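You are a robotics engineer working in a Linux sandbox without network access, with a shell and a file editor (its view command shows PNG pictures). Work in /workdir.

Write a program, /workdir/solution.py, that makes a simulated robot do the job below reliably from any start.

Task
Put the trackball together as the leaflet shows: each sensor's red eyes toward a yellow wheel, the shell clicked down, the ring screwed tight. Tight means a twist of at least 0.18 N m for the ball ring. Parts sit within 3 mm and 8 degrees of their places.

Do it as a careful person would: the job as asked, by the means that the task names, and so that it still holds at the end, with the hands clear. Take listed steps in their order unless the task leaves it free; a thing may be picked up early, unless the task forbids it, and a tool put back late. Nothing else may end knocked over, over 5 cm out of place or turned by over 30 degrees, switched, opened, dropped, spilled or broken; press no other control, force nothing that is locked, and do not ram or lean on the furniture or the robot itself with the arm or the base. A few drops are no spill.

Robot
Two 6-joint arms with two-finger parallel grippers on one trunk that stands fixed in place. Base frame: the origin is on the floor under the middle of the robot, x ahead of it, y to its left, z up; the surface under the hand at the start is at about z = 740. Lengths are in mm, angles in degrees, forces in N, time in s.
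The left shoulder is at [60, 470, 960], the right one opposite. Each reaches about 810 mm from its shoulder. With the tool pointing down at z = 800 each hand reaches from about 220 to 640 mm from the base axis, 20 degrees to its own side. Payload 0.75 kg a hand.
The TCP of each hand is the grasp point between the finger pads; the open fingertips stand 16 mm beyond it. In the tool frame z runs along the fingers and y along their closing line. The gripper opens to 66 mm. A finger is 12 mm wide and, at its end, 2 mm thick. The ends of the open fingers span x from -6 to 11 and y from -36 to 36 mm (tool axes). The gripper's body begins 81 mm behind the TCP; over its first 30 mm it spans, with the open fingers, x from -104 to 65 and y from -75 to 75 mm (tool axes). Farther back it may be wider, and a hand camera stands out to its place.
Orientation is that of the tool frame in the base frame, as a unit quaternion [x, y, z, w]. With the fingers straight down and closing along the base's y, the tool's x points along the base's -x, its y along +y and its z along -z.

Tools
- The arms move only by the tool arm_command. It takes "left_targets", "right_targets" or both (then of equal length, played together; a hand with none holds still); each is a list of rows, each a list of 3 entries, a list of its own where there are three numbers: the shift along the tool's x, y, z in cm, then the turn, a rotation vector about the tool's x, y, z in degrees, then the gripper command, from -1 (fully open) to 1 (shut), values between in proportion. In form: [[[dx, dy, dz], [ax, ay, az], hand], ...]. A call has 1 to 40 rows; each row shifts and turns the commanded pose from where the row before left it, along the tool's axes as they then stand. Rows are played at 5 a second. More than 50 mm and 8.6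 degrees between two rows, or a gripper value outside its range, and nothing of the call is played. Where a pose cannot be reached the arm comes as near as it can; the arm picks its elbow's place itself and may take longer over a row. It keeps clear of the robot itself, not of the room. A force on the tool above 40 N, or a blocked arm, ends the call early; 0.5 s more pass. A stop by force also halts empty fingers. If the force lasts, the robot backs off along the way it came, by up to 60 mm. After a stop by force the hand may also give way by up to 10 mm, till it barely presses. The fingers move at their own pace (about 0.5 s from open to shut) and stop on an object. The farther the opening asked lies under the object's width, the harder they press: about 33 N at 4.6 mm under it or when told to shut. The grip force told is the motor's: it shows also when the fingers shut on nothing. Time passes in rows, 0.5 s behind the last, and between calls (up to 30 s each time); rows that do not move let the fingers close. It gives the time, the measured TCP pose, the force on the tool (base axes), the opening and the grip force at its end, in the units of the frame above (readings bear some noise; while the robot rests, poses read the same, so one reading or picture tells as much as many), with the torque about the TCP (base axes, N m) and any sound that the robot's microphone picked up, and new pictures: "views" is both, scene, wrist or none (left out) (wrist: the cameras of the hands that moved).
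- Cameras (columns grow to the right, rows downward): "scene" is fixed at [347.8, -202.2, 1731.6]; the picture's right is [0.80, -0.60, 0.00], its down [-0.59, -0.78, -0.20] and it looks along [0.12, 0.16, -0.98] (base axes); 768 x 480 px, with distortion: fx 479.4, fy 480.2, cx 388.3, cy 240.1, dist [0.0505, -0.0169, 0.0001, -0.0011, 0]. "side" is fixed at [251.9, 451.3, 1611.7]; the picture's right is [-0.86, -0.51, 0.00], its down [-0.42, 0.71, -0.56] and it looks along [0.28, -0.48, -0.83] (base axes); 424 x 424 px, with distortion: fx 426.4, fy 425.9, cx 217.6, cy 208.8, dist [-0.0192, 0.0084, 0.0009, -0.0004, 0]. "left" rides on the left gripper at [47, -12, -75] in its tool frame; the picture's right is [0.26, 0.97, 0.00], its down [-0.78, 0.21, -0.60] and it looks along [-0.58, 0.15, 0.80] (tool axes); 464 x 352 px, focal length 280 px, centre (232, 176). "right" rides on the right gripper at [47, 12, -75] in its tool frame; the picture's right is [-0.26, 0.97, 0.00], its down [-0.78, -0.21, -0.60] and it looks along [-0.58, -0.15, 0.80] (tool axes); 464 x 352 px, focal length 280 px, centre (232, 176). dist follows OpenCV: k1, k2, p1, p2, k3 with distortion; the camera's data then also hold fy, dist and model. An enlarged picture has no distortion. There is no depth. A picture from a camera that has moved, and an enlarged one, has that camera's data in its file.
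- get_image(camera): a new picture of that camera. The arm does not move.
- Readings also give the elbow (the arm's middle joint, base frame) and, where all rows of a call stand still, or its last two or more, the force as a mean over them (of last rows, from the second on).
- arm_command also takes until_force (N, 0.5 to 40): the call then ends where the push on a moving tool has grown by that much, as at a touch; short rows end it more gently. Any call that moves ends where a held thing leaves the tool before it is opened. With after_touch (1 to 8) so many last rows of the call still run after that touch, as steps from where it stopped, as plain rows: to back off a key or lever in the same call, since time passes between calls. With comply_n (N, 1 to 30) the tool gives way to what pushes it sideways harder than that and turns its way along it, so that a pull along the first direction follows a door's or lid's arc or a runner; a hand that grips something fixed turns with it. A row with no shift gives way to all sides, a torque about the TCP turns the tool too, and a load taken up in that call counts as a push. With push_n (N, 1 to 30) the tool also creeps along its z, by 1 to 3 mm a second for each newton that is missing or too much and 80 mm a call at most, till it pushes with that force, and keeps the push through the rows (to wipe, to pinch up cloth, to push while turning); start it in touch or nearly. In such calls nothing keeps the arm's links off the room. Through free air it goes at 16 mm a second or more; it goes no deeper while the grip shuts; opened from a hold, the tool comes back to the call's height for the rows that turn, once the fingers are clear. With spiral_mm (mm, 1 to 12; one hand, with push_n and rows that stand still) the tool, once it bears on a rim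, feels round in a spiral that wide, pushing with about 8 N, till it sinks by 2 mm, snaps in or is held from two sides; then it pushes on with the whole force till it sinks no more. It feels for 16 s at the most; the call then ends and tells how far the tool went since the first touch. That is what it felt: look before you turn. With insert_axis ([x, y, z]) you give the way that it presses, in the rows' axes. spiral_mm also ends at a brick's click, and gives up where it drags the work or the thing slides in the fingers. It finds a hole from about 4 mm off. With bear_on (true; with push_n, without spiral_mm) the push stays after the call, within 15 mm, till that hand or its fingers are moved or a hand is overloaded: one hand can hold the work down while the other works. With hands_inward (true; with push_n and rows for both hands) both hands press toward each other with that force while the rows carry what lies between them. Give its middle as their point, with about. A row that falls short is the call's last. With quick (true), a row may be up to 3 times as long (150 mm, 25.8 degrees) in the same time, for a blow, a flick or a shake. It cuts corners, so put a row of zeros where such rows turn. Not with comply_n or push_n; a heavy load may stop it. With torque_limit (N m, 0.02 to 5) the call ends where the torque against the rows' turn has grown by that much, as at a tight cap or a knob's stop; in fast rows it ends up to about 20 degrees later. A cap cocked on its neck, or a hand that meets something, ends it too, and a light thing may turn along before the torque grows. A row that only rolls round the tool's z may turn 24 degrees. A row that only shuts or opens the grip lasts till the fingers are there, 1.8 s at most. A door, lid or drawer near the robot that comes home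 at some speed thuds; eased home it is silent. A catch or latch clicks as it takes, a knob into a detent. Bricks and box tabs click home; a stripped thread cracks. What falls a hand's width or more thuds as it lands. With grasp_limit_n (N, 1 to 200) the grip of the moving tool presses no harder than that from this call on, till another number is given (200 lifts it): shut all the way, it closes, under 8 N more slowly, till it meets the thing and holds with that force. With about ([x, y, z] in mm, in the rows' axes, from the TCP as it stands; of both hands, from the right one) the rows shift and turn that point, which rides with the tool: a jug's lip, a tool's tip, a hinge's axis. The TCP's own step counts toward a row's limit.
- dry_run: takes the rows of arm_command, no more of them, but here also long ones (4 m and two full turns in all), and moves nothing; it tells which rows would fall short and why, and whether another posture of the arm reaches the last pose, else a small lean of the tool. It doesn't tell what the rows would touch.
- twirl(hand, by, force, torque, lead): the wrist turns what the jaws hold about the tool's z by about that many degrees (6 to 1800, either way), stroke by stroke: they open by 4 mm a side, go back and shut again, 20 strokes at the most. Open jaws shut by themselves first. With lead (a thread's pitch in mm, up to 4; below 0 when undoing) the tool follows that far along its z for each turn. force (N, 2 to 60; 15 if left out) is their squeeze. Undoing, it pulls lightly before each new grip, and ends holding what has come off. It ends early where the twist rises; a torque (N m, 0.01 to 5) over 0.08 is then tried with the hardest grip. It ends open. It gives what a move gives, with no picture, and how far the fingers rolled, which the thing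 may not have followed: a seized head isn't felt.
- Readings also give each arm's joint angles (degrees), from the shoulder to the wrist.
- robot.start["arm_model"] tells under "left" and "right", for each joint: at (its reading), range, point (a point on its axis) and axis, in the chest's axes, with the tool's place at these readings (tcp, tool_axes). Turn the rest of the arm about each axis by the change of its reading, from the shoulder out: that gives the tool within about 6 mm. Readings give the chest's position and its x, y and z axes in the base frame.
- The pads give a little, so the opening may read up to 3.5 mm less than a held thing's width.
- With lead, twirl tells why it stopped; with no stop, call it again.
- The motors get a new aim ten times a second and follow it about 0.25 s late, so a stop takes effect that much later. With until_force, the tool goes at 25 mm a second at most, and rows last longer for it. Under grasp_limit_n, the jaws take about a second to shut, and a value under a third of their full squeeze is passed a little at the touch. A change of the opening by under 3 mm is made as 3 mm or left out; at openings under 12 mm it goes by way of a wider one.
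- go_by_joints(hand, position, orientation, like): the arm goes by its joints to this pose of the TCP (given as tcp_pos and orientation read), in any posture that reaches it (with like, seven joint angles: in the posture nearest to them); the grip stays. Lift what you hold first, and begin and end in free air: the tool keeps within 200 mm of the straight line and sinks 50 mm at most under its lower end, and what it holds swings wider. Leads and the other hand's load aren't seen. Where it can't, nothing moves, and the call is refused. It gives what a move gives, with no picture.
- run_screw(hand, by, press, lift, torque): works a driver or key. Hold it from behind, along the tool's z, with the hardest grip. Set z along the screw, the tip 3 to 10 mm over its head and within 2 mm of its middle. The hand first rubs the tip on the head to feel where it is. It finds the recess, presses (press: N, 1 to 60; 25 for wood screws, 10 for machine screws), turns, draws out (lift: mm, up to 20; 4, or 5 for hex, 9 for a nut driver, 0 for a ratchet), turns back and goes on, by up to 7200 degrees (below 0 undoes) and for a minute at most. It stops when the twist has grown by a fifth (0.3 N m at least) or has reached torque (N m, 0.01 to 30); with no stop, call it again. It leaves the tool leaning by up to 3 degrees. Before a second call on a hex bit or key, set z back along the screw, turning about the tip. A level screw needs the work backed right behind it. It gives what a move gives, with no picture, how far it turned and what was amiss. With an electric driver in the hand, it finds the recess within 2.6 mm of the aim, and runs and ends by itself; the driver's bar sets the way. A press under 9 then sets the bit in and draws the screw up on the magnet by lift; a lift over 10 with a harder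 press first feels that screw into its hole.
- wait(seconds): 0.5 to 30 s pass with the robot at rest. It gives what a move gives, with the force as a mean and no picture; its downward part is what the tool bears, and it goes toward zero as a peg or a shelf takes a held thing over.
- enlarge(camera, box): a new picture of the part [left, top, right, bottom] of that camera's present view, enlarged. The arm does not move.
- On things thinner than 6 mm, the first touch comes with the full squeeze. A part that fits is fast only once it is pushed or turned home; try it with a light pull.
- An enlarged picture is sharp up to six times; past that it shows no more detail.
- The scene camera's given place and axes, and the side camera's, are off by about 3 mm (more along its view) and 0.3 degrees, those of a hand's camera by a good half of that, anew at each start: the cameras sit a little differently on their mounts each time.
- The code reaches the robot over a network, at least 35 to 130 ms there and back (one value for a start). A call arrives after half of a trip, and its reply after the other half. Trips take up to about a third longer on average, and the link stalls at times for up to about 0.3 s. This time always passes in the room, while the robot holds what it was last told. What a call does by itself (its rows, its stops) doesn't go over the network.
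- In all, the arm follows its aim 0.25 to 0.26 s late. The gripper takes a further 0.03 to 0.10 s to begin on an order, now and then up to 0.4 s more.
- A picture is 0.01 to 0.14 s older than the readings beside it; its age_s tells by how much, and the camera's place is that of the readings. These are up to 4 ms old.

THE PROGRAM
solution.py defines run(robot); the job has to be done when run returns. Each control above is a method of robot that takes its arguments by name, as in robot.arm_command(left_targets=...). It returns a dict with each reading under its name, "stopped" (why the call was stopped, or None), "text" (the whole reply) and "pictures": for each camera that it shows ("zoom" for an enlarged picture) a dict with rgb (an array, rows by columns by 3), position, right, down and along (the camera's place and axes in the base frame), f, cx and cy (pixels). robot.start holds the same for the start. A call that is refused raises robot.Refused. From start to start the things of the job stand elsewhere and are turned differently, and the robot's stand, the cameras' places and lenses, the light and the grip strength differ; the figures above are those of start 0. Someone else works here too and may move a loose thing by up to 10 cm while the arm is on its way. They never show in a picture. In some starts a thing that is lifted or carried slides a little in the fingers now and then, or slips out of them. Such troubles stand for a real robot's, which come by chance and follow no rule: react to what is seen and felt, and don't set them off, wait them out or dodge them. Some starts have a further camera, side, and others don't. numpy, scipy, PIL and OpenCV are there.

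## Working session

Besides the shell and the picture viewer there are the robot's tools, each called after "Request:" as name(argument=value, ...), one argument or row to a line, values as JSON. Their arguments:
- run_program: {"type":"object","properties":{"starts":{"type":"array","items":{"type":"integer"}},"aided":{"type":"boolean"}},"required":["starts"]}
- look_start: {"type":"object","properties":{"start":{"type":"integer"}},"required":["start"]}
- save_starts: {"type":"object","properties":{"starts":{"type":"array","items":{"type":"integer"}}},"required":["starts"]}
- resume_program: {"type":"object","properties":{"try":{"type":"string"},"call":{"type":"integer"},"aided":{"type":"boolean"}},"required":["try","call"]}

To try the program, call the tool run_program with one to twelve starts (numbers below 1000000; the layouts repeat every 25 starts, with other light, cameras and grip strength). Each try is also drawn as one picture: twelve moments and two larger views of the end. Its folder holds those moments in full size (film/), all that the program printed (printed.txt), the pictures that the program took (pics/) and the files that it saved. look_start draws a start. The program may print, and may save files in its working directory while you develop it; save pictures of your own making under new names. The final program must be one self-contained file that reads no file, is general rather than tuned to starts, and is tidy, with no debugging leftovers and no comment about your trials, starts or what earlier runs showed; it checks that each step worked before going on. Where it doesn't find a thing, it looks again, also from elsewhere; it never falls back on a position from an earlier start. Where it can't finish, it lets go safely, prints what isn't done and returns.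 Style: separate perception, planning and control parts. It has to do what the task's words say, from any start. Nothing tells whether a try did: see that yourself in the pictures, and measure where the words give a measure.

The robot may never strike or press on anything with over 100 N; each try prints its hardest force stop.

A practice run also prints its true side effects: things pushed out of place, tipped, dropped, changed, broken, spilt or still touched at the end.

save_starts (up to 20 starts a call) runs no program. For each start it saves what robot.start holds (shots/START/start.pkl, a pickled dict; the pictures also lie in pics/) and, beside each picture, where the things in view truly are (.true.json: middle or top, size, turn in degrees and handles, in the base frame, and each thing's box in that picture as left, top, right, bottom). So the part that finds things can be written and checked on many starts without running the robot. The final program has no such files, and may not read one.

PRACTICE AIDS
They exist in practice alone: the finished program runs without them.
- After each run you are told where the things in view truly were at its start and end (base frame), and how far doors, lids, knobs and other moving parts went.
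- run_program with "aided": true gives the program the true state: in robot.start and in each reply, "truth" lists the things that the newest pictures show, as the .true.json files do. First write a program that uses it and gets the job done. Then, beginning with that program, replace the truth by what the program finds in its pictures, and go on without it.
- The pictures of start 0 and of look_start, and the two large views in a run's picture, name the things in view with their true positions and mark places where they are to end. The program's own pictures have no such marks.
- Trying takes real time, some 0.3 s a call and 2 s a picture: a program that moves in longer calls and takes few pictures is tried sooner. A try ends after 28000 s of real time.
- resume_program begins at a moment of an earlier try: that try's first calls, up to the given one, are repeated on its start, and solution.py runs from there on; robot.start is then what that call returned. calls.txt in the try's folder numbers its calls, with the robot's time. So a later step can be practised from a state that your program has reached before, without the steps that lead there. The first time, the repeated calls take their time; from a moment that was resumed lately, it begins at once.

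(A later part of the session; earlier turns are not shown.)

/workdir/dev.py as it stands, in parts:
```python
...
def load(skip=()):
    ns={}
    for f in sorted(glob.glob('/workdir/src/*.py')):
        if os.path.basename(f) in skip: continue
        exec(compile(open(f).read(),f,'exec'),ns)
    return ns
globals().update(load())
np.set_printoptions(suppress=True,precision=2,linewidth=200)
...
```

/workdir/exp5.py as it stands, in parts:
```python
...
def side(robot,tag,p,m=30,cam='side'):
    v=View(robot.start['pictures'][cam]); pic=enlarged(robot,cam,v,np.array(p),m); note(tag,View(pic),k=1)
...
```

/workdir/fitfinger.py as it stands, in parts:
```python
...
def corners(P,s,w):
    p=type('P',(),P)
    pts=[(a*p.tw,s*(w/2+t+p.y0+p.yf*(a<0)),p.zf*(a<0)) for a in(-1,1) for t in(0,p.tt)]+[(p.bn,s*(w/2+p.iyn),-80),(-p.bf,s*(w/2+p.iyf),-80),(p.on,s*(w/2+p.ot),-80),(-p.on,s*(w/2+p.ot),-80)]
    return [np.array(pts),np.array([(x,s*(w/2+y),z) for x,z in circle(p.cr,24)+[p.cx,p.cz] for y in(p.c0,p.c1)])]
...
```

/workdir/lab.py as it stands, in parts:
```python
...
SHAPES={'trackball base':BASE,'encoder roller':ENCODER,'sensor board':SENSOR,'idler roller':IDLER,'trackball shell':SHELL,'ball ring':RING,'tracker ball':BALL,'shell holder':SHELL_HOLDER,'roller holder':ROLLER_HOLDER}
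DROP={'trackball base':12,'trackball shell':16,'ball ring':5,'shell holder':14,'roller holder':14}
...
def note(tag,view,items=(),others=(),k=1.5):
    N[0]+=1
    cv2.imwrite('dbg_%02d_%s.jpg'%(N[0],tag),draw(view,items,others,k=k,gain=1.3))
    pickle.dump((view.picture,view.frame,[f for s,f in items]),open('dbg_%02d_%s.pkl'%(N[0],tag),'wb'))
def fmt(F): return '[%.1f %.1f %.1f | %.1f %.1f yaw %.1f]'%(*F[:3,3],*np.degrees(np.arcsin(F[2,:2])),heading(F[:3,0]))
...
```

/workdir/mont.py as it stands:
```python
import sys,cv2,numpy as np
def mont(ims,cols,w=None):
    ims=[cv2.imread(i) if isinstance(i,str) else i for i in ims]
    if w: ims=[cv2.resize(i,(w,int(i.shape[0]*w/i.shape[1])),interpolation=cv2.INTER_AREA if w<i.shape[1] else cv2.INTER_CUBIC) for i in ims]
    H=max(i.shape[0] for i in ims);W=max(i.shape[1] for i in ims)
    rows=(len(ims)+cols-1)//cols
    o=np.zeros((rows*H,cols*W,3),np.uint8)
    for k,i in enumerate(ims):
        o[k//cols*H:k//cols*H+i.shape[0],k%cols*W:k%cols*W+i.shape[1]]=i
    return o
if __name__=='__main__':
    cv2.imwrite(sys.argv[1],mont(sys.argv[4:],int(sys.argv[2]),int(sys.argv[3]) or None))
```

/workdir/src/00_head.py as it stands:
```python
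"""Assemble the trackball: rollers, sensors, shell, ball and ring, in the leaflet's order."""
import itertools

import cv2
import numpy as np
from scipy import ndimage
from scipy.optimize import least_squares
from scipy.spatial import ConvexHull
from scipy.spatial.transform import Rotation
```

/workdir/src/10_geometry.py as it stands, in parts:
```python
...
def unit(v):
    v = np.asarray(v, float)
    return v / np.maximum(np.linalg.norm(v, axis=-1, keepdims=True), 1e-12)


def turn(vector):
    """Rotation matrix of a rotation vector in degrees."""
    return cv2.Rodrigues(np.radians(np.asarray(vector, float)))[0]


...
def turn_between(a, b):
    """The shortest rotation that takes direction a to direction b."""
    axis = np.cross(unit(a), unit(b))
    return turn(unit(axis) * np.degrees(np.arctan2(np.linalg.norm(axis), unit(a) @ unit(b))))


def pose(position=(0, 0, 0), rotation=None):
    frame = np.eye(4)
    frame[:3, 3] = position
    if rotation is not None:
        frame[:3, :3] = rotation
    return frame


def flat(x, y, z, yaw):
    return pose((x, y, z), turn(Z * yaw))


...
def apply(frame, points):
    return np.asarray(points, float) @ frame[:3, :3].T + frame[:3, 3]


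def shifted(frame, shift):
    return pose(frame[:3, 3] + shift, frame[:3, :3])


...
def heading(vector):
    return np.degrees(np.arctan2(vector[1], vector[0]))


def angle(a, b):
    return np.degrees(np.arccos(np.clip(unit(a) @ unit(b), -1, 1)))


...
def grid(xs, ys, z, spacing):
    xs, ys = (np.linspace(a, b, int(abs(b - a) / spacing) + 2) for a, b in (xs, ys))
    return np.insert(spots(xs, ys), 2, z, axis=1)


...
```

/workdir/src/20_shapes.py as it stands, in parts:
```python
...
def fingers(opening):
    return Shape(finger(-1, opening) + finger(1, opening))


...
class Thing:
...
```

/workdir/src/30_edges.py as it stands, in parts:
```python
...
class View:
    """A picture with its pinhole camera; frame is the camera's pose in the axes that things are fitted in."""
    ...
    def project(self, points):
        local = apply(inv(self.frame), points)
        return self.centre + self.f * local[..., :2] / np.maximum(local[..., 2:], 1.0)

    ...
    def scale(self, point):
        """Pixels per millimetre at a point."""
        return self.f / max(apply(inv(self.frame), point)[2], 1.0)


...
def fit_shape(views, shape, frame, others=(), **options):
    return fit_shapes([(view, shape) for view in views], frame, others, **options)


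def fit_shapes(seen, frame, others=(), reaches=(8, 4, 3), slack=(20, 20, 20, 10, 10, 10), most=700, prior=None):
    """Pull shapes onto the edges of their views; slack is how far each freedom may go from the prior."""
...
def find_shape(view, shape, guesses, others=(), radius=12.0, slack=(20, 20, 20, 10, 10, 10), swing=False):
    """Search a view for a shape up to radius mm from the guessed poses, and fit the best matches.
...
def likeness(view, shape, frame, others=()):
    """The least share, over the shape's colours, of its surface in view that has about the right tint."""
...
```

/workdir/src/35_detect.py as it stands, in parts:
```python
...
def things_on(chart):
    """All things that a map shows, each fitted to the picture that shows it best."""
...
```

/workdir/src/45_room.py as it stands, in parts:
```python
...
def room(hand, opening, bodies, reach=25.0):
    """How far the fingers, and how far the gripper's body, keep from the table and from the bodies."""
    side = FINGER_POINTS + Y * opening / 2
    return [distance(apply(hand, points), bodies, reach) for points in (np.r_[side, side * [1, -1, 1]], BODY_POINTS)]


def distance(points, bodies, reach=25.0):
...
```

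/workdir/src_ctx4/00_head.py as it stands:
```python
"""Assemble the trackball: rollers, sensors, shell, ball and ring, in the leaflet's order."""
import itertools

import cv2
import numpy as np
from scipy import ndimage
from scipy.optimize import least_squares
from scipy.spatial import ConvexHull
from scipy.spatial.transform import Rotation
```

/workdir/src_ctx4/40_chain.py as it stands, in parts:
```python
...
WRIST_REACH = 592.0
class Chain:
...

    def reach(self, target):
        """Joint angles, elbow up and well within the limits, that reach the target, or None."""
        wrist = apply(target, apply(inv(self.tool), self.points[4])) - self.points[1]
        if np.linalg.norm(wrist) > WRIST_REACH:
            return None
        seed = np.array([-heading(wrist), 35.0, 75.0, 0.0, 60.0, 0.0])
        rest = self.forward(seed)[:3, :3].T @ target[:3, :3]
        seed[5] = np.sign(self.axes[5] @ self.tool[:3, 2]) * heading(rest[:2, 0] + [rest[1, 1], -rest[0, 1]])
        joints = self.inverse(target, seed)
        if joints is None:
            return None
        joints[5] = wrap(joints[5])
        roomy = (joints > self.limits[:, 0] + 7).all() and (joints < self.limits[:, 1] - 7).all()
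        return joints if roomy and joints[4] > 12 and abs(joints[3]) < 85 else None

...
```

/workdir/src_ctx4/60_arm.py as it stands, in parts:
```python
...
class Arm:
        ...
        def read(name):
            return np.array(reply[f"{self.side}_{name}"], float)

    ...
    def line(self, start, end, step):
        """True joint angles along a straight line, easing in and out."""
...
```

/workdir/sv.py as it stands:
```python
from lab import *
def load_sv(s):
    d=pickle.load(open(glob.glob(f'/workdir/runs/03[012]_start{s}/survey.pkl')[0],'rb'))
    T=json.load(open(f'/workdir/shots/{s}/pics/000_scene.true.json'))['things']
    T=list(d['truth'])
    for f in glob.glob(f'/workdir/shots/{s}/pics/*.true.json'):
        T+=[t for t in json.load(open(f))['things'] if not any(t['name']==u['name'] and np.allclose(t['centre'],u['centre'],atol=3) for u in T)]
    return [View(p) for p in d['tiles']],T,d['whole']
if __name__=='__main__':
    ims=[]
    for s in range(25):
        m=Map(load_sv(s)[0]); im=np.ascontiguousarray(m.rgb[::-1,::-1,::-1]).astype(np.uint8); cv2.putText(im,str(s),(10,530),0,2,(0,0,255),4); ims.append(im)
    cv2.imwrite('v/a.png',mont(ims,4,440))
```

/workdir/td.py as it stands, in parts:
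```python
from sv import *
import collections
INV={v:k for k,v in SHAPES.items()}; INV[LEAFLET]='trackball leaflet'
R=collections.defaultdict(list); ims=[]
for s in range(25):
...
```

```bash
cd /workdir
cat > src/36_handcam.py <<'E'
# ----------------------------------------------------------------------------- perception: the hand's camera

def hand_view(arm, points=None, margin=0.0):
    """A picture from the hand; with points, enlarged to hold them and a margin in mm around them."""
    frame = arm.hand @ arm.mount
    if points is None:
        return View(arm.robot.get_image(camera=arm.side)["pictures"][arm.side], frame)
    whole = View(arm.robot.start["pictures"][arm.side], frame)
    pixels, pad = whole.project(points), margin * whole.scale(np.mean(points, 0))
    low, high = np.clip([pixels.min(0) - pad, pixels.max(0) + pad], 0, whole.size)
    half = np.clip(((high - low) / whole.size).max(), 1 / 6, 1) * whole.size / 2
    middle = np.clip((low + high) / 2, half, whole.size - half)
    box = np.r_[middle - half, middle + half].round().astype(int).tolist()
    return View(arm.robot.enlarge(camera=arm.side, box=box)["pictures"]["zoom"], frame)


def view_of(arm, thing, margin):
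    return hand_view(arm, apply(thing.frame, thing.shape.corners), margin)


def own_fingers(arm):
    return [(fingers(arm.opening), arm.hand)]


def calibrate_mount(arm):
    """Find how the camera sits by the look of the fingers at two openings; returns whether that worked."""
    seen, slack = [], (3, 3, 3, 0.15, 0.15, 0.15)
    for opening in (16.0, 50.0):
        arm.grip(opening)
        seen.append((View(hand_view(arm).picture, arm.mount), fingers(arm.opening)))
    guesses = [find_shape(view, shape, [np.eye(4)], radius=5.0, slack=slack).frame for view, shape in seen]
    best = max((fit_shapes(seen, guess, reaches=(6, 4, 3), slack=slack) for guess in guesses), key=lambda fit: fit.score)
    log('mount', arm.side, '%.2f' % best.score, rel(np.eye(4), best.frame))  #dev
    if best.score > 0.55:
        arm.mount = inv(best.frame) @ arm.mount
    return best.score > 0.55


def turned(spins, pitches=(0,)):
    return [pose(rotation=turn(Z * spin) @ turn(Y * pitch)) for spin in spins for pitch in pitches]


# The ways in which a thing may lie when only its level pose is known.
LIES = {ENCODER: turned((-6, 6), (-12, 6, 22)), IDLER: turned((-12, 0, 12), (-22, 0, 22)), SENSOR: turned((-8, 8, 172, 188)),
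        SHELL: turned((-3, 3)), BASE: turned((-4, 4)), BALL: [], RING: turned(range(0, 360, 60), (17,))}
ROUND_ABOUT = {ENCODER: X, IDLER: X, RING: Z}
LEAST_SCORE = 0.45


def level(frame):
    return flat(*frame[:3, 3], heading(frame[:3, 0]))


def steadied(shape, frame, before):
    """The frame without any turn that the shape's roundness hides."""
    if shape not in ROUND_ABOUT:
        return frame
    axis = ROUND_ABOUT[shape]
    return pose(frame[:3, 3], turn_between(before[:3, :3] @ axis, frame[:3, :3] @ axis) @ before[:3, :3])


def locate(view, thing, others, radius, rough=False, swing=False):
    """Where a view shows the thing, at most about radius mm from where it is thought to be; None if it doesn't."""
    shape = thing.shape
    guesses = [thing.frame] + [level(thing.frame) @ lie for lie in LIES.get(shape, ()) if rough]
    slack = (20, 20, 20) + (0.1 if shape is BALL else 10,) * 3
    fits = [find_shape(view, shape, guesses, others, radius, slack, swing)]
    if shape is SENSOR:
        fits.append(fit_shape([view], shape, fits[0].frame @ turned([180])[0], others, reaches=(5, 3, 3)))
    likenesses = [likeness(view, shape, fit.frame, others) for fit in fits]
    fit, alike = max(zip(fits, likenesses), key=lambda pair: pair[0].score + pair[1])
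    note(view, thing, others, fit, radius, rough, swing, ' '.join('s%.2f l%.2f' % (f.score, l) for f, l in zip(fits, likenesses)))  #dev
    if fit.score < LEAST_SCORE or fit.count < 25 or alike < 0.0:
        return None
    return steadied(shape, fit.frame, thing.frame)
E
cat > src/38_bench.py <<'E'
# ----------------------------------------------------------------------------- perception: what is known of the bench

class Seat:
    def __init__(self, shape, frame):
        self.shape, self.frame, self.filled = shape, frame, False


class Bench:
    """The base with its seats in the leaflet's order, and the other things on the table."""

    def __init__(self):
        self.base, self.things, self.tight = None, [], False
        self.inner = [Seat(ENCODER, frame) for frame in ENCODER_SEATS] + [Seat(IDLER, IDLER_SEAT)]
        self.inner += [Seat(SENSOR, frame) for frame in SENSOR_SEATS]
        self.shell, self.ball, self.ring = Seat(SHELL, SHELL_SEAT), Seat(BALL, BALL_SEAT), Seat(RING, RING_SEAT)
        self.seats = self.inner + [self.shell, self.ball, self.ring]

    @property
    def empty(self):
        return [seat for seat in self.seats if not seat.filled]

    @property
    def neck(self):
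        return apply(self.base.frame, (0, NECK, 0))

    def part_in(self, seat):
        return Thing(seat.shape, self.base.frame @ seat.frame)

    def loose(self, shape):
        return [thing for thing in self.things if thing.shape is shape]

    def bodies(self, *without):
        """All that stands on the table, less the given things and the parts in the given seats."""
        things = [thing for thing in (*self.things, self.base) if thing not in without]
        return [thing.body for thing in things + [self.part_in(s) for s in self.seats if s.filled and s not in without]]

    def covers_base(self, thing):
        return self.base is not None and np.linalg.norm((thing.place - self.base.place)[:2]) < 70

    def wanted(self, found, held):
        """The kinds of things of which a survey has found fewer than the job still needs."""
        needed = [seat.shape for seat in self.empty] + [SHELL if self.shell.filled else BASE]
        at_hand = [thing.shape for thing in (*found, *held)]
        at_hand += [BASE for thing in found if thing.shape is SHELL and self.covers_base(thing)]
        return {shape for shape in needed if at_hand.count(shape) < needed.count(shape)}

    def renew(self, found):
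        """Take over what a survey has found."""
        mark = next((thing for thing in found if thing.shape is (SHELL if self.shell.filled else BASE)), None)
        if mark is not None:
            self.base = Thing(BASE, flat(*mark.place[:2], TABLE, heading(mark.frame[:3, 0])))
        self.things = [thing for thing in found if thing is not mark]
E
cat > src/50_grips.py <<'E'
# ----------------------------------------------------------------------------- planning: grips

class Handling:
    """How a kind of thing is gripped and seated. Grips and turns are lists of (cost, pose in the thing's frame).

    Turns leave the thing as good as it was; twists are turns that it makes by itself as the fingers close.
    The fingertips are clear of it at clear mm over their grip; it is lined up at entry mm over its seat, lowered
    to lowest and counts as in below seated.
    """

    def __init__(self, width, openings, grips, turns=None, twists=None, clear=12.0, entry=10.5, lowest=-3.0, seated=3.2):
        self.width, self.openings, self.grips = width, openings, sorted(grips, key=cost_of)
        self.turns = turns or [(0.0, np.eye(4))]
        self.twists = twists or self.turns
        self.clear, self.entry, self.lowest, self.seated = clear, entry, lowest, seated

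    def holds(self, opening):
        return self.width - 4.0 < opening < self.width + 1.2


def cost_of(option):
    return option[0]


def either_way(*sizes):
    return [0] + [side * size for size in sizes for side in SIDES]


def grips_at(point, depth, spins, pitches, cost=0.0, frame=np.eye(4)):
    """Grips from above with the fingertips so deep beyond a point, pitched about their closing line."""
    return [(cost + 0.7 * abs(pitch), frame @ pose(point, turn(Z * spin) @ turn(Y * pitch) @ DOWN) @ pose(Z * depth))
            for spin in spins for pitch in pitches]


def roller_grips(middle, shifts):
    return [grip for shift, depth in itertools.product(shifts, (4.0, 2.5))
            for grip in grips_at((middle + shift, 0, 0), depth, (0, 180), either_way(12, 24), abs(shift) + 7 * (4 - depth))]


def endwise(length):
    grips = [grip for shift in either_way(2.5) for grip in grips_at((0, shift, 0), 2.5, (90, 270), (0,), 2 * abs(shift))]
    return Handling(length, (length + 13, length + 8), grips, rolls(either_way(12, 24, 36)))


def rolls(angles, spins=(0,)):
    return [(0.6 * abs(roll), pose(rotation=turn(Z * spin) @ turn(X * roll))) for roll in angles for spin in spins]


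def free(frames):
    return [(0.0, frame) for frame in frames]


FORKS = [(IDLER_SEAT, 16.3), (IDLER_SEAT, -16.3)] + [(seat, 24.8) for seat in ENCODER_SEATS]

HANDLINGS = {
    ENCODER: Handling(12.0, (24, 20, 17), roller_grips(4.75, either_way(5)), rolls(either_way(10, 20, 30, 40))),
    IDLER: Handling(12.0, (24, 20, 17), roller_grips(0, (0,)), rolls(either_way(10, 20, 30, 40), (0, 180))),
    SENSOR: Handling(24.0, (36, 32), grips_at((0, 0, 5), 4.0, (0, 180), either_way(8, 16, 24, 32)),
                     twists=rolls(either_way(5, 10)), clear=13.0, entry=11.5, seated=3.5),
    SHELL: Handling(45.4, (58, 54), grips_at((0, NECK, 28.1), 0.0, range(0, 360, 30), (0,))
                    + grips_at((0, NECK, 28.8), 0.0, range(0, 360, 30), either_way(8, 15)[1:]), clear=7.0, entry=8.0),
    BALL: Handling(38.1, (54, 47), grips_at((0, 0, 0), 4.0, (0,), (0,)), free(turned(range(0, 360, 30), either_way(12, 24, 36))),
                   clear=14.0, entry=23.0, lowest=14.5, seated=20.0),
    RING: Handling(53.2, (66, 61), grips_at((0, 0, 3), 0.0, (0,), either_way(12, 24)), free(turned(range(0, 360, 20))),
                   clear=10.0, entry=6.0, seated=3.5),
    BASE: Handling(12.7, (26, 21), [grip for seat, x in FORKS for grip in
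                                    grips_at((x, 0, -6), 0.0, (0, 180), either_way(10, 20, 30, 40), 0.3 * x, seat)],
                   twists=free([np.eye(4)])),
}
ENDWISE = {ENCODER: endwise(51.1), IDLER: endwise(34.7)}
RESTS_ON_THE_TABLE = (ENCODER, IDLER, SHELL, RING)
DETOUR = 70.0

Stance = collections.namedtuple("Stance", "cost hand opening")
Pick = collections.namedtuple("Pick", "cost arm thing handling grip offset opening direct")


def above(hand, height):
    """The hand drawn back upward in the plane of its fingers."""
    return shifted(hand, unit(Z - hand[2, 1] * hand[:3, 1]) * height)


def best_stance(arm, options, handling, bodies, limit=np.inf):
    """The cheapest of the (cost, hand) options that is in reach and leaves room for the fingers, or None."""
    best = None
    strained = [(cost + 0.3 * angle(hand[:3, 2], -Z) + arm.chain.stretch(hand), hand) for cost, hand in options]
    for cost, hand in sorted(strained, key=cost_of):
        if cost >= limit:
            break
        if not arm.chain.works_at(hand, above(hand, 35)) or room(above(hand, 1.5), handling.width, bodies)[0] < -0.5:
            continue
        for rank, opening in enumerate(handling.openings):
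            tips, body = np.min([room(above(hand, height), opening, bodies) for height in (1.5, 10)], 0)
            total = cost + 6 * rank + 4 * max(0, 3.5 - tips) ** 2 + max(0, 20 - body)
            if tips > -0.8 and body > 5 and total < limit:
                best, limit = Stance(total, hand, opening), total
    return best


def plan_seating(arm, shape, grip, goal, bodies, limit=np.inf):
    """How to stand the hand so that a part held in this grip is at the goal."""
    handling = HANDLINGS[shape]
    return best_stance(arm, [(2 * cost, goal @ spin @ grip) for cost, spin in handling.turns], handling, bodies, limit)


def plan_pick(arm, thing, handling, bodies, onward, dislike):
    """The cheapest way to take a thing, or None.

    onward(grip, limit) gives the cost of going on with a grip and whether that needs no second grip;
    dislike(hand) gives a further cost of the hand's pose.
    """
    best, limit = None, np.inf
    for cost, grip in handling.grips:
        hands = [(extra, thing.frame @ twist @ grip) for extra, twist in handling.twists]
        stance = best_stance(arm, [(extra + dislike(hand), hand) for extra, hand in hands], handling, bodies, limit - cost)
        if stance is not None:
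            further, direct = onward(grip, limit - cost - stance.cost)
            if cost + stance.cost + further < limit:
                limit = cost + stance.cost + further
                best = Pick(limit, arm, thing, handling, grip, inv(thing.frame) @ stance.hand, stance.opening, direct)
    return best


def plan_fetch(arm, part, bench, seat, dislike):
    """How to take a part for a seat, if need be by way of a free spot on the table; with no seat, only for that spot."""
    bodies = bench.bodies(part) + [(DECK, np.eye(4))]
    detour = DETOUR if part.shape in RESTS_ON_THE_TABLE else np.inf

    def onward(grip, limit):
        stance = seat and plan_seating(arm, part.shape, grip, bench.part_in(seat).frame, bodies, min(limit, detour))
        return (stance.cost, True) if stance else (detour, False)

    picks = [plan_pick(arm, part, HANDLINGS[part.shape], bodies, onward, dislike)]
    if part.shape in ENDWISE and not (picks[0] and picks[0].cost < detour):
        picks.append(plan_pick(arm, part, ENDWISE[part.shape], bodies, lambda grip, limit: (detour + 10, False), dislike))
    return cheapest(picks)


def cheapest(plans):
    return min(filter(None, plans), key=cost_of, default=None)
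E
cat > src/52_lanes.py <<'E'
# ----------------------------------------------------------------------------- planning: ways and spots on the table

WORK_SPOT = np.array([295.0, 35.0, TABLE])
BASE_RIM = np.r_[grid((-55, 55), (-67, -67), 0, 6.0), grid((-55, 55), (67, 67), 0, 6.0),
                 grid((-55, -55), (-67, 67), 0, 6.0), grid((55, 55), (-67, 67), 0, 6.0)]


class Floor:
    """How far each point of the table lies from the nearest body and from the table's near edge."""

    def __init__(self, bodies):
        bare = np.ones((np.ptp(TABLE_XS), np.ptp(TABLE_YS)), np.uint8)
        bare[0] = 0
        for shape, frame in bodies:
            cv2.fillConvexPoly(bare, cv2.convexHull(self.cells(apply(frame, shape.corners))[:, ::-1].copy()), 0)
        self.distance = cv2.distanceTransform(bare, cv2.DIST_L2, 5)

    @staticmethod
    def cells(points):
        return (points[..., :2] - (TABLE_XS[0], TABLE_YS[0])).round().astype(np.int32)

    def clearance(self, points):
        cells = np.clip(self.cells(points), 0, np.array(self.distance.shape) - 1)
        return self.distance[cells[..., 0], cells[..., 1]]


def plan_lane(bench):
    """Shifts, 20 mm or so apart, that slide the base past the other things to where both arms reach all of it."""
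    floor, rim = Floor([thing.body for thing in bench.things]), apply(bench.base.frame, BASE_RIM)
    lanes = []
    for aside in grid((-10, 10), (-20, 20), 0, 15.0):
        goal = (WORK_SPOT + aside - bench.neck) * [1, 1, 0]
        count = int(np.linalg.norm(goal) / 20) + 2
        shares = np.arange(1, count + 1) / count
        for corner, swerve in itertools.product((0.15, 0.35, 0.6), either_way(10, 20, 35, 50, 70)):
            lane = np.outer(shares, goal) + np.outer(np.interp(shares, (0, corner, 1), (0, swerve, 0)), unit(np.cross(Z, goal)))
            clearance = floor.clearance(rim + lane[:, None]).min(1)
            lanes.append((np.linalg.norm(aside) + 0.5 * abs(swerve) / np.sqrt(corner) + (np.maximum(16 - clearance, 0) ** 2).sum(), lane))
    return min(lanes, key=cost_of)[1]


def in_the_way(bench, lane):
    """The rollers that the base would run into along a lane."""
    rim = apply(bench.base.frame, BASE_RIM)
    rollers = bench.loose(ENCODER) + bench.loose(IDLER)
    floors = [Floor([roller.body]) for roller in rollers]
    return [roller for roller, floor in zip(rollers, floors)
            if floor.clearance(rim + lane[:, None]).min() < min(3.0, floor.clearance(rim).min() - 1)]


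def plan_drag(arm, bench, lane, dislike):
    """How to take the base by one of its forks so that the arm can follow the lane."""
    bodies = bench.bodies() + [(DECK, np.eye(4))]

    def onward(grip, limit):
        start, end = bench.base.frame @ grip, shifted(bench.base.frame @ grip, lane[-1])
        works = arm.chain.works_at(start, shifted(start, lane[len(lane) // 2]), end, above(end, 35))
        return (0.0 if works and room(end, 26, [(DECK, np.eye(4))])[1] > 10 else np.inf), True

    return plan_pick(arm, bench.base, HANDLINGS[BASE], bodies, onward, dislike)


def plan_laying_down(arm, bench):
    """How to stand the hand so that its load lies on a free spot of the table, or None."""
    shape, hold = arm.load.body
    size = np.linalg.norm(shape.corners[:, :2], axis=1).max()
    places = grid((220, 440), (arm.sign * 170, arm.sign * 400), TABLE - shape.corners[:, 2].min(), 10.0)
    cramp = np.maximum(size + 30 - Floor(bench.bodies()).clearance(places), 0)
    place = places[np.argmin(10 * cramp + np.linalg.norm(places[:, :2] - (300, arm.sign * 240), axis=1))]
    options = [(0.0, flat(*place, yaw) @ inv(hold)) for yaw in range(0, 360, 30)]
    options = [(cost, shifted(hand, 2 * Z)) for cost, hand in options]
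    return best_stance(arm, options, arm.handling, bench.bodies() + [(DECK, np.eye(4))])
E
python - <<'E'
def sub(path, old, new):
    s=open(path).read(); assert s.count(old)==1,(path,old,s.count(old)); open(path,'w').write(s.replace(old,new))
sub('src/00_head.py','import itertools\n','import collections\nimport itertools\n')
sub('src/00_head.py','from scipy.optimize import least_squares\n','')
sub('src/40_chain.py','''    def reach(self, target):
        """Joint angles, elbow up and well within the limits, that reach the target, or None."""
        wrist = apply(target, apply(inv(self.tool), self.points[4])) - self.points[1]
''','''    def wrist(self, target):
        """Where the wrist is, from the shoulder, with the hand at the target."""
        return apply(target, apply(inv(self.tool), self.points[4])) - self.points[1]

    def stretch(self, target):
        """A cost of coming near the end of the arm's reach."""
        length = np.linalg.norm(self.wrist(target))
        return max(0.0, length - (WRIST_REACH - 22)) if length < WRIST_REACH else np.inf

    def works_at(self, *targets):
        """Whether the arm reaches all targets without its last joint coming near a limit or unwinding."""
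        postures = [self.reach(target) for target in targets]
        if any(joints is None for joints in postures):
            return False
        rolls = np.array(postures)[:, 5]
        return np.abs(rolls).max() < 164 and np.ptp(rolls) < 90

    def reach(self, target):
        """Joint angles, elbow up and well within the limits, that reach the target, or None."""
        wrist = self.wrist(target)
''')
E
```

```text
(no output)
```

```bash
cd /workdir
cat >> dev.py <<'E'
E
python - <<'E'
s=open('/workdir/dev.py').read()
s=s.replace("    return ns\nglobals().update(load())","    return ns\nNS=load(); globals().update(NS)")
open('/workdir/dev.py','w').write(s)
E
cat > cache_sv.py <<'E'
from sv import *
INV={v:k for k,v in SHAPES.items()}
out={}
for s in range(25):
    V,T,W=load_sv(s); F=things_on(Map(V)); L=[]
    for f in F:
        fr=f.frame
        if f.shape in (ENCODER,IDLER,SENSOR,BALL,RING,SHELL):
            t=min([t for t in T if t['name']==INV[f.shape]],key=lambda t:np.hypot(*(t['centre'][:2]-f.place[:2])))
            fr=fr.copy(); fr[2,3]=t['centre'][2]-DROP.get(t['name'],0)
            if f.shape is ENCODER and t['centre'][2] in (748,758): fr=fr@pose(rotation=turn(Y*6))
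        L.append((KINDS[f.shape][0],fr))
    out[s]=L
pickle.dump(out,open('found.pkl','wb'))
E
python cache_sv.py
cat > tp.py <<'E'
from lab import *
BY={v[0]:k for k,v in KINDS.items()}
FOUND=pickle.load(open('found.pkl','rb'))
class Rb: pass
for s in map(int,sys.argv[1:]) if len(sys.argv)>1 else range(25):
    r=Rb(); r.start=pickle.load(open(f'shots/{s}/start.pkl','rb')); arms=[Arm(r,'left'),Arm(r,'right')]
    b=Bench(); b.renew([Thing(BY[n],f) for n,f in FOUND[s]]); t0=time.time()
    lane=plan_lane(b); cl=Floor([t.body for t in b.things]).clearance(apply(b.base.frame,BASE_RIM)+np.r_[[0*X],lane][:,None]).min(1)
    p=cheapest([plan_drag(a,b,lane,lambda h:0) for a in arms])
    o='%d lane %.0f/%.0f blk%d drag %s'%(s,cl[0],cl[1:].min(),len(in_the_way(b,lane)),p and '%s%.0f'%(p.arm.side[0],p.cost))
    b.base.frame=shifted(b.base.frame,lane[-1]); worst=0
    for seat in b.seats:
        t1=time.time()
        p=cheapest([plan_fetch(a,t,b,seat,lambda h:0) for a in arms for t in b.loose(seat.shape)]); worst=max(worst,time.time()-t1)
        o+=' | '+KINDS[seat.shape][0][:3]+' '+('NONE' if not p else '%s%.0f%s%s'%(p.arm.side[0],p.cost,'' if p.direct else '*','E' if p.handling in ENDWISE.values() else ''))
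        if p: b.things.remove(p.thing)
        seat.filled=True
    print(o,'%.1fs'%worst,flush=True)
E
python tp.py
```

```text
0 lane 31/34 blk0 drag l15 | enc l2 | enc l50 | idl l0 | sen l0 | sen l4 | she r0 | bal NONE | rin r0 2.3s
1 lane 19/15 blk0 drag l19 | enc l0 | enc l66 | idl l142*E | sen l0 | sen l0 | she r0 | bal NONE | rin r0 3.8s
2 lane 23/24 blk0 drag l9 | enc l0 | enc l2 | idl l0 | sen l0 | sen l0 | she r0 | bal NONE | rin r0 0.5s
3 lane 22/25 blk0 drag None | enc l0 | enc l53 | idl l23 | sen l0 | sen l4 | she r0 | bal NONE | rin r0 2.4s
4 lane 42/30 blk0 drag r15 | enc l2 | enc l5 | idl l15 | sen l0 | sen l11 | she r0 | bal NONE | rin r0 0.4s
5 lane 32/23 blk0 drag l25 | enc l0 | enc l2 | idl l80*E | sen l0 | sen l10 | she r0 | bal NONE | rin r0 1.6s
6 lane 31/31 blk0 drag l30 | enc l0 | enc l2 | idl l24 | sen l0 | sen l4 | she r0 | bal NONE | rin r0 0.6s
7 lane 42/16 blk0 drag None | enc l0 | enc l71 | idl l0 | sen l0 | sen l15 | she r0 | bal NONE | rin r0 1.7s
8 lane 27/14 blk0 drag r10 | enc l0 | enc l0 | idl l66 | sen l0 | sen l6 | she r0 | bal NONE | rin r0 1.1s
9 lane 0/0 blk0 drag None | enc l20 | enc l92 | idl l0 | sen l0 | sen l4 | she r10 | bal NONE | rin r0 3.6s
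10 lane 17/17 blk0 drag None | enc l2 | enc l109 | idl l0 | sen l0 | sen l4 | she r0 | bal NONE | rin r0 1.6s
11 lane 2/7 blk0 drag None | enc l13 | enc l141*E | idl l0 | sen l0 | sen l0 | she r0 | bal NONE | rin r2 2.0s
12 lane 14/16 blk0 drag None | enc l2 | enc l14 | idl l2 | sen l0 | sen l3 | she r0 | bal NONE | rin r0 0.4s
13 lane 28/15 blk0 drag None | enc l0 | enc l53 | idl l0 | sen l0 | sen l14 | she r0 | bal NONE | rin r0 1.8s
14 lane 50/35 blk0 drag None | enc l1 | enc l5 | idl l9 | sen l0 | sen l3 | she r0 | bal NONE | rin r0 0.4s
15 lane 19/19 blk0 drag l23 | enc l2 | enc l2 | idl l31 | sen l0 | sen l9 | she r0 | bal NONE | rin r0 1.2s
16 lane 24/16 blk0 drag None | enc l2 | enc l2 | idl l0 | sen l0 | sen l0 | she r0 | bal NONE | rin r0 0.4s
17 lane 14/14 blk0 drag l67 | enc l2 | enc l85*E | idl l56 | sen l0 | sen l0 | she r0 | bal NONE | rin r0 2.4s
18 lane 31/32 blk0 drag None | enc l2 | enc NONE | idl l0 | sen l0 | sen l0 | she r0 | bal NONE | rin r0 0.7s
19 lane 18/8 blk0 drag None | enc l2 | enc l9 | idl l42 | sen l3 | sen l22 | she r0 | bal NONE | rin r4 0.4s
20 lane 11/15 blk0 drag l7 | enc l2 | enc l2 | idl l26 | sen l0 | sen l9 | she r0 | bal NONE | rin r6 1.0s
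21 lane 17/26 blk0 drag l25 | enc l0 | enc l0 | idl l15 | sen l0 | sen l4 | she r0 | bal NONE | rin r0 0.4s
22 lane 14/10 blk0 drag r101 | enc l0 | enc l57 | idl l0 | sen l0 | sen l0 | she r0 | bal NONE | rin r0 3.1s
23 lane 27/19 blk0 drag l8 | enc l0 | enc l0 | idl l5 | sen l0 | sen l0 | she r0 | bal NONE | rin r6 0.5s
24 lane 32/27 blk0 drag None | enc l17 | enc l22 | idl l0 | sen l0 | sen l4 | she r0 | bal NONE | rin r0 1.1s
```

```bash
cd /workdir
cat > tp2.py <<'E'
from lab import *
BY={v[0]:k for k,v in KINDS.items()}
FOUND=pickle.load(open('found.pkl','rb'))
class Rb: pass
for s in (3,7,10,13,14,16):
    r=Rb(); r.start=pickle.load(open(f'shots/{s}/start.pkl','rb')); arms=[Arm(r,'left'),Arm(r,'right')]
    b=Bench(); b.renew([Thing(BY[n],f) for n,f in FOUND[s]]); lane=plan_lane(b)
    print(s,fmt(b.base.frame))
    for a in arms:
      for k,(seat,x) in enumerate(FORKS):
        o=''
        for pitch in (-50,-40,-30,-20,20,30,40,50):
            ok=''
            for spin in (0,180):
                h=b.base.frame@grips_at((x,0,-6),0,(spin,),(pitch,),0,seat)[0][1]
                w=np.linalg.norm(a.chain.wrist(h))
                if w<600:
                    e=shifted(h,lane[-1]); j=a.chain.reach(h); je=a.chain.reach(e)
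                    ok+=' [%d w%.0f %s %s r%.1f/%.0f]'%(pitch,w,'-' if j is None else j[3:].round().astype(int),'-' if je is None else je[3:].round().astype(int),*room(above(h,1.5),26,b.bodies()))
            o+=ok
        if o: print('  ',a.side[0],k,o[:330])
print(apply(inv(a.chain.tool),a.chain.points[4]),a.chain.points[:2])
E
python tp2.py
```

```text
3 [512.1 30.3 740.0 | 0.0 0.0 yaw -94.2]
   l 2  [-50 w579 - - r0.7/-1] [-40 w589 - [  77   27 -112] r0.0/9] [40 w588 - [79 27 66] r0.0/4] [50 w579 - - r-0.5/-3]
   l 3  [-50 w551 [-63  42  95] [-69  53 126] r0.7/3] [-40 w566 [-43  45  75] [-56  48 113] r0.0/20] [-30 w586 - [-41  46  97] r-0.5/25] [30 w583 - [-41  46 -82] r-0.5/25] [40 w564 [ -44   45 -104] [-56  48 -66] r0.0/23] [50 w550 [-64  42 -84] [-69  53 -53] r-0.5/-3]
   r 0  [-50 w510 - - r-1.0/-6] [-40 w534 [-21  19  28] - r-1.1/14] [-30 w564 [-8 37 15] [-39  25  66] r-0.4/22] [-20 w597 - [-17  36  43] r0.7/25] [20 w593 - [ -18   35 -136] r0.0/25] [30 w560 [  -9   36 -164] [ -41   25 -112] r-1.3/11] [40 w531 [ -22   18 -151] - r-1.1/-7] [50 w507 - - r-1.0/-8]
   r 1  [-50 w542 - - r3.7/-6] [-40 w566 [-14  26  21] - r4.3/11] [-30 w596 - [-33  28  57] r5.0/21] [30 w592 - [ -34   27 -121] r5.0/11] [40 w562 [ -15   25 -158] - r4.3/-8] [50 w539 - - r2.3/-8]
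   r 2  [-50 w576 - - r-0.9/-11] [-40 w591 - [  80   20 -104] r-0.9/-13] [40 w588 - [82 20 73] r-0.9/-13] [50 w574 - - r-0.9/-10]
   r 3  [-50 w582 - [-61  61 123] r0.7/3] [-40 w593 - [-50  56 113] r0.0/20] [40 w592 - [-50  56 -67] r0.0/23] [50 w581 - [-61  61 -57] r-0.5/-3]
7 [553.3 -25.7 740.0 | 0.0 0.0 yaw -98.3]
   r 0  [-50 w498 - - r-1.0/-6] [-40 w522 [-19  16  25] - r-1.1/-2] [-30 w552 [-7 34 12] [-40  28  70] r-0.4/7] [-20 w586 - [-19  38  48] r0.7/23] [20 w582 - [ -19   37 -131] r0.0/25] [30 w548 [  -7   33 -167] [ -41   28 -108] r-1.3/8] [40 w519 [ -21   15 -154] - r-1.1/-13] [50 w496 - - r-1.0/-10]
   r 1  [-50 w530 - - r3.7/3] [-40 w555 [-13  23  18] - r4.3/11] [-30 w585 - [-35  30  62] r5.0/25] [30 w581 - [ -36   30 -116] r5.0/8] [40 w551 [ -14   22 -161] - r4.3/-11] [50 w528 - - r2.3/-10]
   r 2  [-50 w571 - - r-0.9/-6] [-40 w585 - - r-0.9/-1] [40 w583 - - r-0.9/-13] [50 w570 - - r-0.9/-10]
   r 3  [-50 w569 - [-58  65 123] r0.7/3] [-40 w580 - [-48  60 114] r0.0/14] [-30 w597 - [-36  57 103] r-0.5/25] [30 w594 - [-36  57 -76] r-0.5/25] [40 w579 - [-48  60 -65] r0.0/12] [50 w568 - [-58  65 -57] r-0.5/-3]
10 [577.3 28.9 740.0 | 0.0 0.0 yaw -35.1]
   l 0  [-50 w561 - - r3.7/-4] [-40 w577 - - r4.3/9] [-30 w597 - [ 41  14 -57] r5.0/17] [30 w594 - [ 44  14 120] r5.0/14] [40 w574 - - r4.3/-1] [50 w559 - - r2.3/-3]
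   l 1  [-50 w540 [ 66  41 -99] - r-1.0/-4] [-40 w555 [ 45  43 -78] - r-1.1/1] [-30 w575 [ 28  52 -61] [ 56  12 -73] r-0.4/10] [-20 w599 - [ 16  24 -33] r0.7/25] [20 w595 - [ 17  23 146] r0.0/25] [30 w572 [ 28  51 118] - r-1.3/14] [40 w553 [ 46  43 101] - r-1.1/3] [50 w539 [67 41 80] - r-1.0/-3]
   l 2  [-50 w528 - - r0.7/-4] [-40 w552 [-5 22  7] - r0.0/8] [-30 w583 - [-50  19  75] r-0.5/13] [30 w579 - [ -52   19 -103] r-0.5/15] [40 w549 - - r0.0/7] [50 w525 - - r-0.5/-3]
   r 3  [-50 w590 - - r0.7/3] [50 w588 - - r-0.5/-6]
13 [576.1 -33.2 740.0 | 0.0 0.0 yaw -25.0]
   l 0  [-50 w579 - - r3.7/-3] [40 w597 - - r4.3/5] [50 w577 - - r2.3/-3]
   l 1  [-50 w552 [ 63  28 -82] - r-1.0/-3] [-40 w572 - - r-1.1/1] [-30 w598 - - r-0.4/10] [30 w595 - - r-1.3/14] [40 w570 - - r-1.1/1] [50 w550 [64 28 96] - r-1.0/-3]
   l 2  [-50 w569 - - r0.7/-3] [-40 w592 - [-83  28 120] r0.0/13] [40 w588 - [-84  28 -58] r0.0/5] [50 w566 - - r-0.5/-3]
   r 3  [-50 w567 - - r0.7/3] [-40 w587 - - r0.0/14] [40 w584 - - r0.0/-10] [50 w564 - - r-0.5/-10]
14 [511.1 18.1 740.0 | 0.0 0.0 yaw -94.8]
   l 2  [-50 w586 - - r0.7/3] [-40 w596 - [  77   28 -112] r0.0/12] [40 w595 - [78 28 66] r0.0/4] [50 w585 - - r-0.5/-3]
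   l 3  [-50 w559 - [-70  52 126] r0.7/3] [-40 w574 - [-56  47 113] r0.0/20] [-30 w594 - [-41  45  97] r-0.5/25] [30 w591 - [-41  45 -83] r-0.5/25] [40 w572 - [-57  47 -66] r0.0/23] [50 w558 - [-70  52 -53] r-0.5/-3]
   r 0  [-50 w500 - - r-1.0/3] [-40 w524 [-23  17  30] - r-1.1/12] [-30 w554 [-9 35 16] [-40  26  67] r-0.4/25] [-20 w588 - [-17  36  44] r0.7/25] [20 w583 - [ -18   36 -135] r0.0/25] [30 w550 [  -9   34 -164] [ -41   25 -112] r-1.3/11] [40 w521 [ -25   16 -148] - r-1.1/-9] [50 w498 - - r-1.0/-10]
   r 1  [-50 w532 - - r3.7/3] [-40 w556 [-16  24  22] - r4.3/11] [-30 w586 - [-33  28  58] r5.0/25] [30 w582 - [ -35   28 -120] r5.0/11] [40 w553 [ -17   23 -157] - r4.3/4] [50 w530 - - r2.3/-4]
   r 2  [-50 w567 - - r-0.9/-6] [-40 w581 - [  81   19 -105] r-0.9/-8] [30 w598 - [ 39  23 118] r-0.9/8] [40 w579 - [83 19 73] r-0.9/-13] [50 w565 - - r-0.9/-10]
   r 3  [-50 w573 - [-60  62 123] r0.7/3] [-40 w584 - [-50  57 113] r0.0/20] [-30 w599 - [-37  54 101] r-0.5/25] [30 w597 - [-37  54 -78] r-0.5/25] [40 w582 - [-50  57 -66] r0.0/23] [50 w572 - [-60  62 -57] r-0.5/-3]
16 [537.1 44.9 740.0 | 0.0 0.0 yaw -104.6]
   l 0  [-50 w599 - [-46  79 134] r-1.0/-4] [-40 w598 - [-40  71 130] r-1.1/16] [40 w598 - [-40  71 -50] r-1.1/-6] [50 w599 - [-46  79 -46] r-1.0/-7]
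   l 3  [-50 w534 [-70  29  92] [-82  44 132] r0.7/3] [-40 w553 [-40  34  63] [-66  38 114] r0.0/20] [-30 w578 - [-45  37  92] r-0.5/25] [30 w575 [ -22   46 -135] [-46  36 -87] r-0.5/25] [40 w551 [ -42   33 -115] [-66  38 -65] r0.0/13] [50 w532 [-71  29 -86] [-82  44 -47] r-0.5/-3]
   r 0  [-50 w548 - - r-1.0/-4] [-40 w570 - [-64  32 100] r-1.1/16] [-30 w598 - [-39  35  75] r-0.4/21] [30 w595 - [ -39   34 -104] r-1.3/13] [40 w567 [ -29   31 -137] [-65  32 -78] r-1.1/-6] [50 w546 - - r-1.0/-7]
   r 1  [-50 w578 - - r3.7/-4] [40 w597 - [-60  32 -86] r4.3/-8] [50 w575 - - r2.3/-9]
   r 2  [-50 w577 - - r-0.9/-9] [-40 w596 - - r-0.9/-11] [40 w593 - - r-0.9/-13] [50 w575 - - r-0.9/-11]
[  -2.4    -0.02 -217.74] [[  60.1 -470.1  912. ]
 [  60.1 -470.1  960. ]]
```

```bash
cd /workdir
python - <<'E'
def sub(path, old, new):
    s=open(path).read(); assert s.count(old)==1,(path,old,s.count(old)); open(path,'w').write(s.replace(old,new))
sub('src/50_grips.py','''FORKS = [(IDLER_SEAT, 16.3), (IDLER_SEAT, -16.3)] + [(seat, 24.8) for seat in ENCODER_SEATS]

''','''def handles(width, places, spins, depths):
    """Parts of the base, each given by a seat and a place along it, by which the base can be dragged."""
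    grips = [grip for (seat, x), depth in itertools.product(places, depths)
             for grip in grips_at((x, 0, -depth), 0.0, spins, either_way(10, 18, 24, 30, 36), 3 * (depths[0] - depth), seat)]
    return Handling(width, (width + 13, width + 9), grips)


''')
sub('src/50_grips.py','''    BASE: Handling(12.7, (26, 21), [grip for seat, x in FORKS for grip in
                                    grips_at((x, 0, -6), 0.0, (0, 180), either_way(10, 20, 30, 40), 0.3 * x, seat)],
                   twists=free([np.eye(4)])),
}
''','''}
HANDLES = [handles(12.7, [(IDLER_SEAT, -16.3), (IDLER_SEAT, 16.3)] + [(seat, 24.8) for seat in ENCODER_SEATS], (0, 180), (6, 3)),
           handles(7.65, [(IDLER_SEAT, -16.3), (IDLER_SEAT, 16.3)] + [(seat, 24.8) for seat in ENCODER_SEATS], (90, 270), (6, 3)),
           handles(40.2, [(IDLER_SEAT, 0.0)], (90, 270), (6, 3)),
           handles(30.2, [(seat, -0.5) for seat in SENSOR_SEATS], (0, 180), (8.5,))]
''')
sub('src/50_grips.py','''    return best_stance(arm, [(2 * cost, goal @ spin @ grip) for cost, spin in handling.turns], handling, bodies, limit)''',
'''    hands = [(2 * cost, shifted(goal, Z * max(0, handling.lowest)) @ spin @ grip) for cost, spin in handling.turns]
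    return best_stance(arm, hands, handling, bodies, limit)''')
sub('src/50_grips.py','''    onward(grip, limit) gives the cost of going on with a grip and whether that needs no second grip;
''','''    onward(grip, limit) gives the cost of going on with a grip and how far, from 0 to 1, that gets the thing;
''')
sub('src/50_grips.py','opening direct")','opening progress")')
sub('src/50_grips.py','further, direct = onward','further, progress = onward')
sub('src/50_grips.py','stance.opening, direct)','stance.opening, progress)')
sub('src/50_grips.py','(stance.cost, True) if stance else (detour, False)','(stance.cost, 1) if stance else (detour, 0)')
sub('src/50_grips.py','(detour + 10, False)','(detour + 10, 0)')
s=open('src/52_lanes.py').read()
a,b=s.index('def plan_drag'),s.index('def plan_laying_down')
s=s[:a]+'''def plan_drag(arm, bench, lane, dislike):
    """How to take hold of the base so that the arm can follow all of the lane, or else a good part of it."""
    bodies = bench.bodies() + [(DECK, np.eye(4))]

    def onward(grip, limit):
        start = bench.base.frame @ grip
        for progress in (1.0, 0.6, 0.35):
            middle, end = (shifted(start, lane[int(share * progress * (len(lane) - 1))]) for share in (0.5, 1))
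            if arm.chain.works_at(start, middle, end, above(end, 35)) and room(end, 26, bodies[-1:])[1] > 10:
                return 50 * (1 - progress), progress
        return np.inf, 0

    return cheapest(plan_pick(arm, bench.base, handle, bodies, onward, dislike) for handle in HANDLES)


'''+s[b:]
open('src/52_lanes.py','w').write(s)
E
sed -i "s/'' if p.direct else/'' if p.progress else/; s/p and '%s%.0f'%(p.arm.side\[0\],p.cost))/p and '%s%.0f h%d p%.1f t%.0f %.1fs'%(p.arm.side[0],p.cost,HANDLES.index(p.handling),p.progress,angle(p.grip[:3,2],-Z),time.time()-t0))/" tp.py; python tp.py | cut -c1-150
```

```text
0 lane 31/34 blk0 drag l0 h3 p1.0 t0 2.0s | enc l2 | enc l50 | idl l0 | sen l0 | sen l4 | she r0 | bal r0 | rin r0 2.3s
1 lane 19/15 blk0 drag l10 h1 p1.0 t10 0.5s | enc l0 | enc l66 | idl l142*E | sen l0 | sen l0 | she r0 | bal r0 | rin r0 3.6s
2 lane 23/24 blk0 drag l10 h1 p1.0 t10 1.1s | enc l0 | enc l2 | idl l0 | sen l0 | sen l0 | she r0 | bal r0 | rin r0 0.1s
3 lane 22/25 blk0 drag l18 h1 p1.0 t18 0.8s | enc l0 | enc l53 | idl l23 | sen l0 | sen l4 | she r0 | bal r0 | rin r0 2.3s
4 lane 42/30 blk0 drag r4 h3 p1.0 t0 0.9s | enc l2 | enc l5 | idl l15 | sen l0 | sen l11 | she r0 | bal r0 | rin r0 0.3s
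5 lane 32/23 blk0 drag r18 h2 p1.0 t18 0.8s | enc l0 | enc l2 | idl l80*E | sen l0 | sen l10 | she r0 | bal r4 | rin r0 1.7s
6 lane 31/31 blk0 drag l14 h1 p1.0 t10 1.8s | enc l0 | enc l2 | idl l24 | sen l0 | sen l4 | she r0 | bal r0 | rin r0 0.6s
7 lane 42/16 blk0 drag r52 h3 p0.6 t24 0.9s | enc l0 | enc l71 | idl l0 | sen l0 | sen l15 | she r0 | bal r0 | rin r0 1.7s
8 lane 27/14 blk0 drag r14 h0 p1.0 t10 1.3s | enc l0 | enc l0 | idl l66 | sen l0 | sen l6 | she r0 | bal r0 | rin r0 1.2s
9 lane 0/0 blk0 drag l33 h1 p1.0 t24 0.7s | enc l20 | enc l92 | idl l0 | sen l0 | sen l4 | she r10 | bal r0 | rin r0 3.9s
10 lane 17/17 blk0 drag l100 h0 p0.6 t30 0.4s | enc l2 | enc l109 | idl l0 | sen l0 | sen l4 | she r0 | bal r0 | rin r0 1.7s
11 lane 2/7 blk0 drag l18 h3 p1.0 t10 0.9s | enc l13 | enc l141*E | idl l0 | sen l0 | sen l0 | she r0 | bal r0 | rin r2 2.0s
12 lane 14/16 blk0 drag l33 h1 p1.0 t18 1.0s | enc l2 | enc l14 | idl l2 | sen l0 | sen l3 | she r0 | bal r0 | rin r0 0.2s
13 lane 28/15 blk0 drag r50 h2 p0.6 t30 1.2s | enc l0 | enc l53 | idl l0 | sen l0 | sen l14 | she r0 | bal r0 | rin r0 1.8s
14 lane 50/35 blk0 drag l18 h1 p1.0 t18 1.1s | enc l1 | enc l5 | idl l9 | sen l0 | sen l3 | she r0 | bal r0 | rin r0 0.2s
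15 lane 19/19 blk0 drag l14 h3 p1.0 t0 1.8s | enc l2 | enc l2 | idl l31 | sen l0 | sen l9 | she r0 | bal r3 | rin r0 1.2s
16 lane 24/16 blk0 drag l18 h2 p1.0 t18 0.5s | enc l2 | enc l2 | idl l0 | sen l0 | sen l0 | she r0 | bal r0 | rin r0 0.1s
17 lane 14/14 blk0 drag l50 h0 p1.0 t36 1.2s | enc l2 | enc l85*E | idl l56 | sen l0 | sen l0 | she r0 | bal r0 | rin r0 2.4s
18 lane 31/32 blk0 drag l18 h1 p1.0 t18 0.6s | enc l2 | enc NONE | idl l0 | sen l0 | sen l0 | she r0 | bal r0 | rin r0 0.7s
19 lane 18/8 blk0 drag r60 h1 p0.6 t30 0.7s | enc l2 | enc l9 | idl l42 | sen l3 | sen l22 | she r0 | bal r0 | rin r4 0.4s
20 lane 11/15 blk0 drag l0 h3 p1.0 t0 1.2s | enc l2 | enc l2 | idl l26 | sen l0 | sen l9 | she r0 | bal r0 | rin r6 1.1s
21 lane 17/26 blk0 drag l14 h1 p1.0 t10 1.3s | enc l0 | enc l0 | idl l15 | sen l0 | sen l4 | she r0 | bal r0 | rin r0 0.4s
22 lane 14/10 blk0 drag l32 h1 p1.0 t18 1.8s | enc l0 | enc l57 | idl l0 | sen l0 | sen l0 | she r0 | bal r0 | rin r0 3.3s
23 lane 27/19 blk0 drag l10 h1 p1.0 t10 1.2s | enc l0 | enc l0 | idl l5 | sen l0 | sen l0 | she r0 | bal r0 | rin r6 0.3s
24 lane 32/27 blk0 drag l41 h1 p0.6 t18 1.1s | enc l17 | enc l22 | idl l0 | sen l0 | sen l4 | she r0 | bal r0 | rin r0 1.1s
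```

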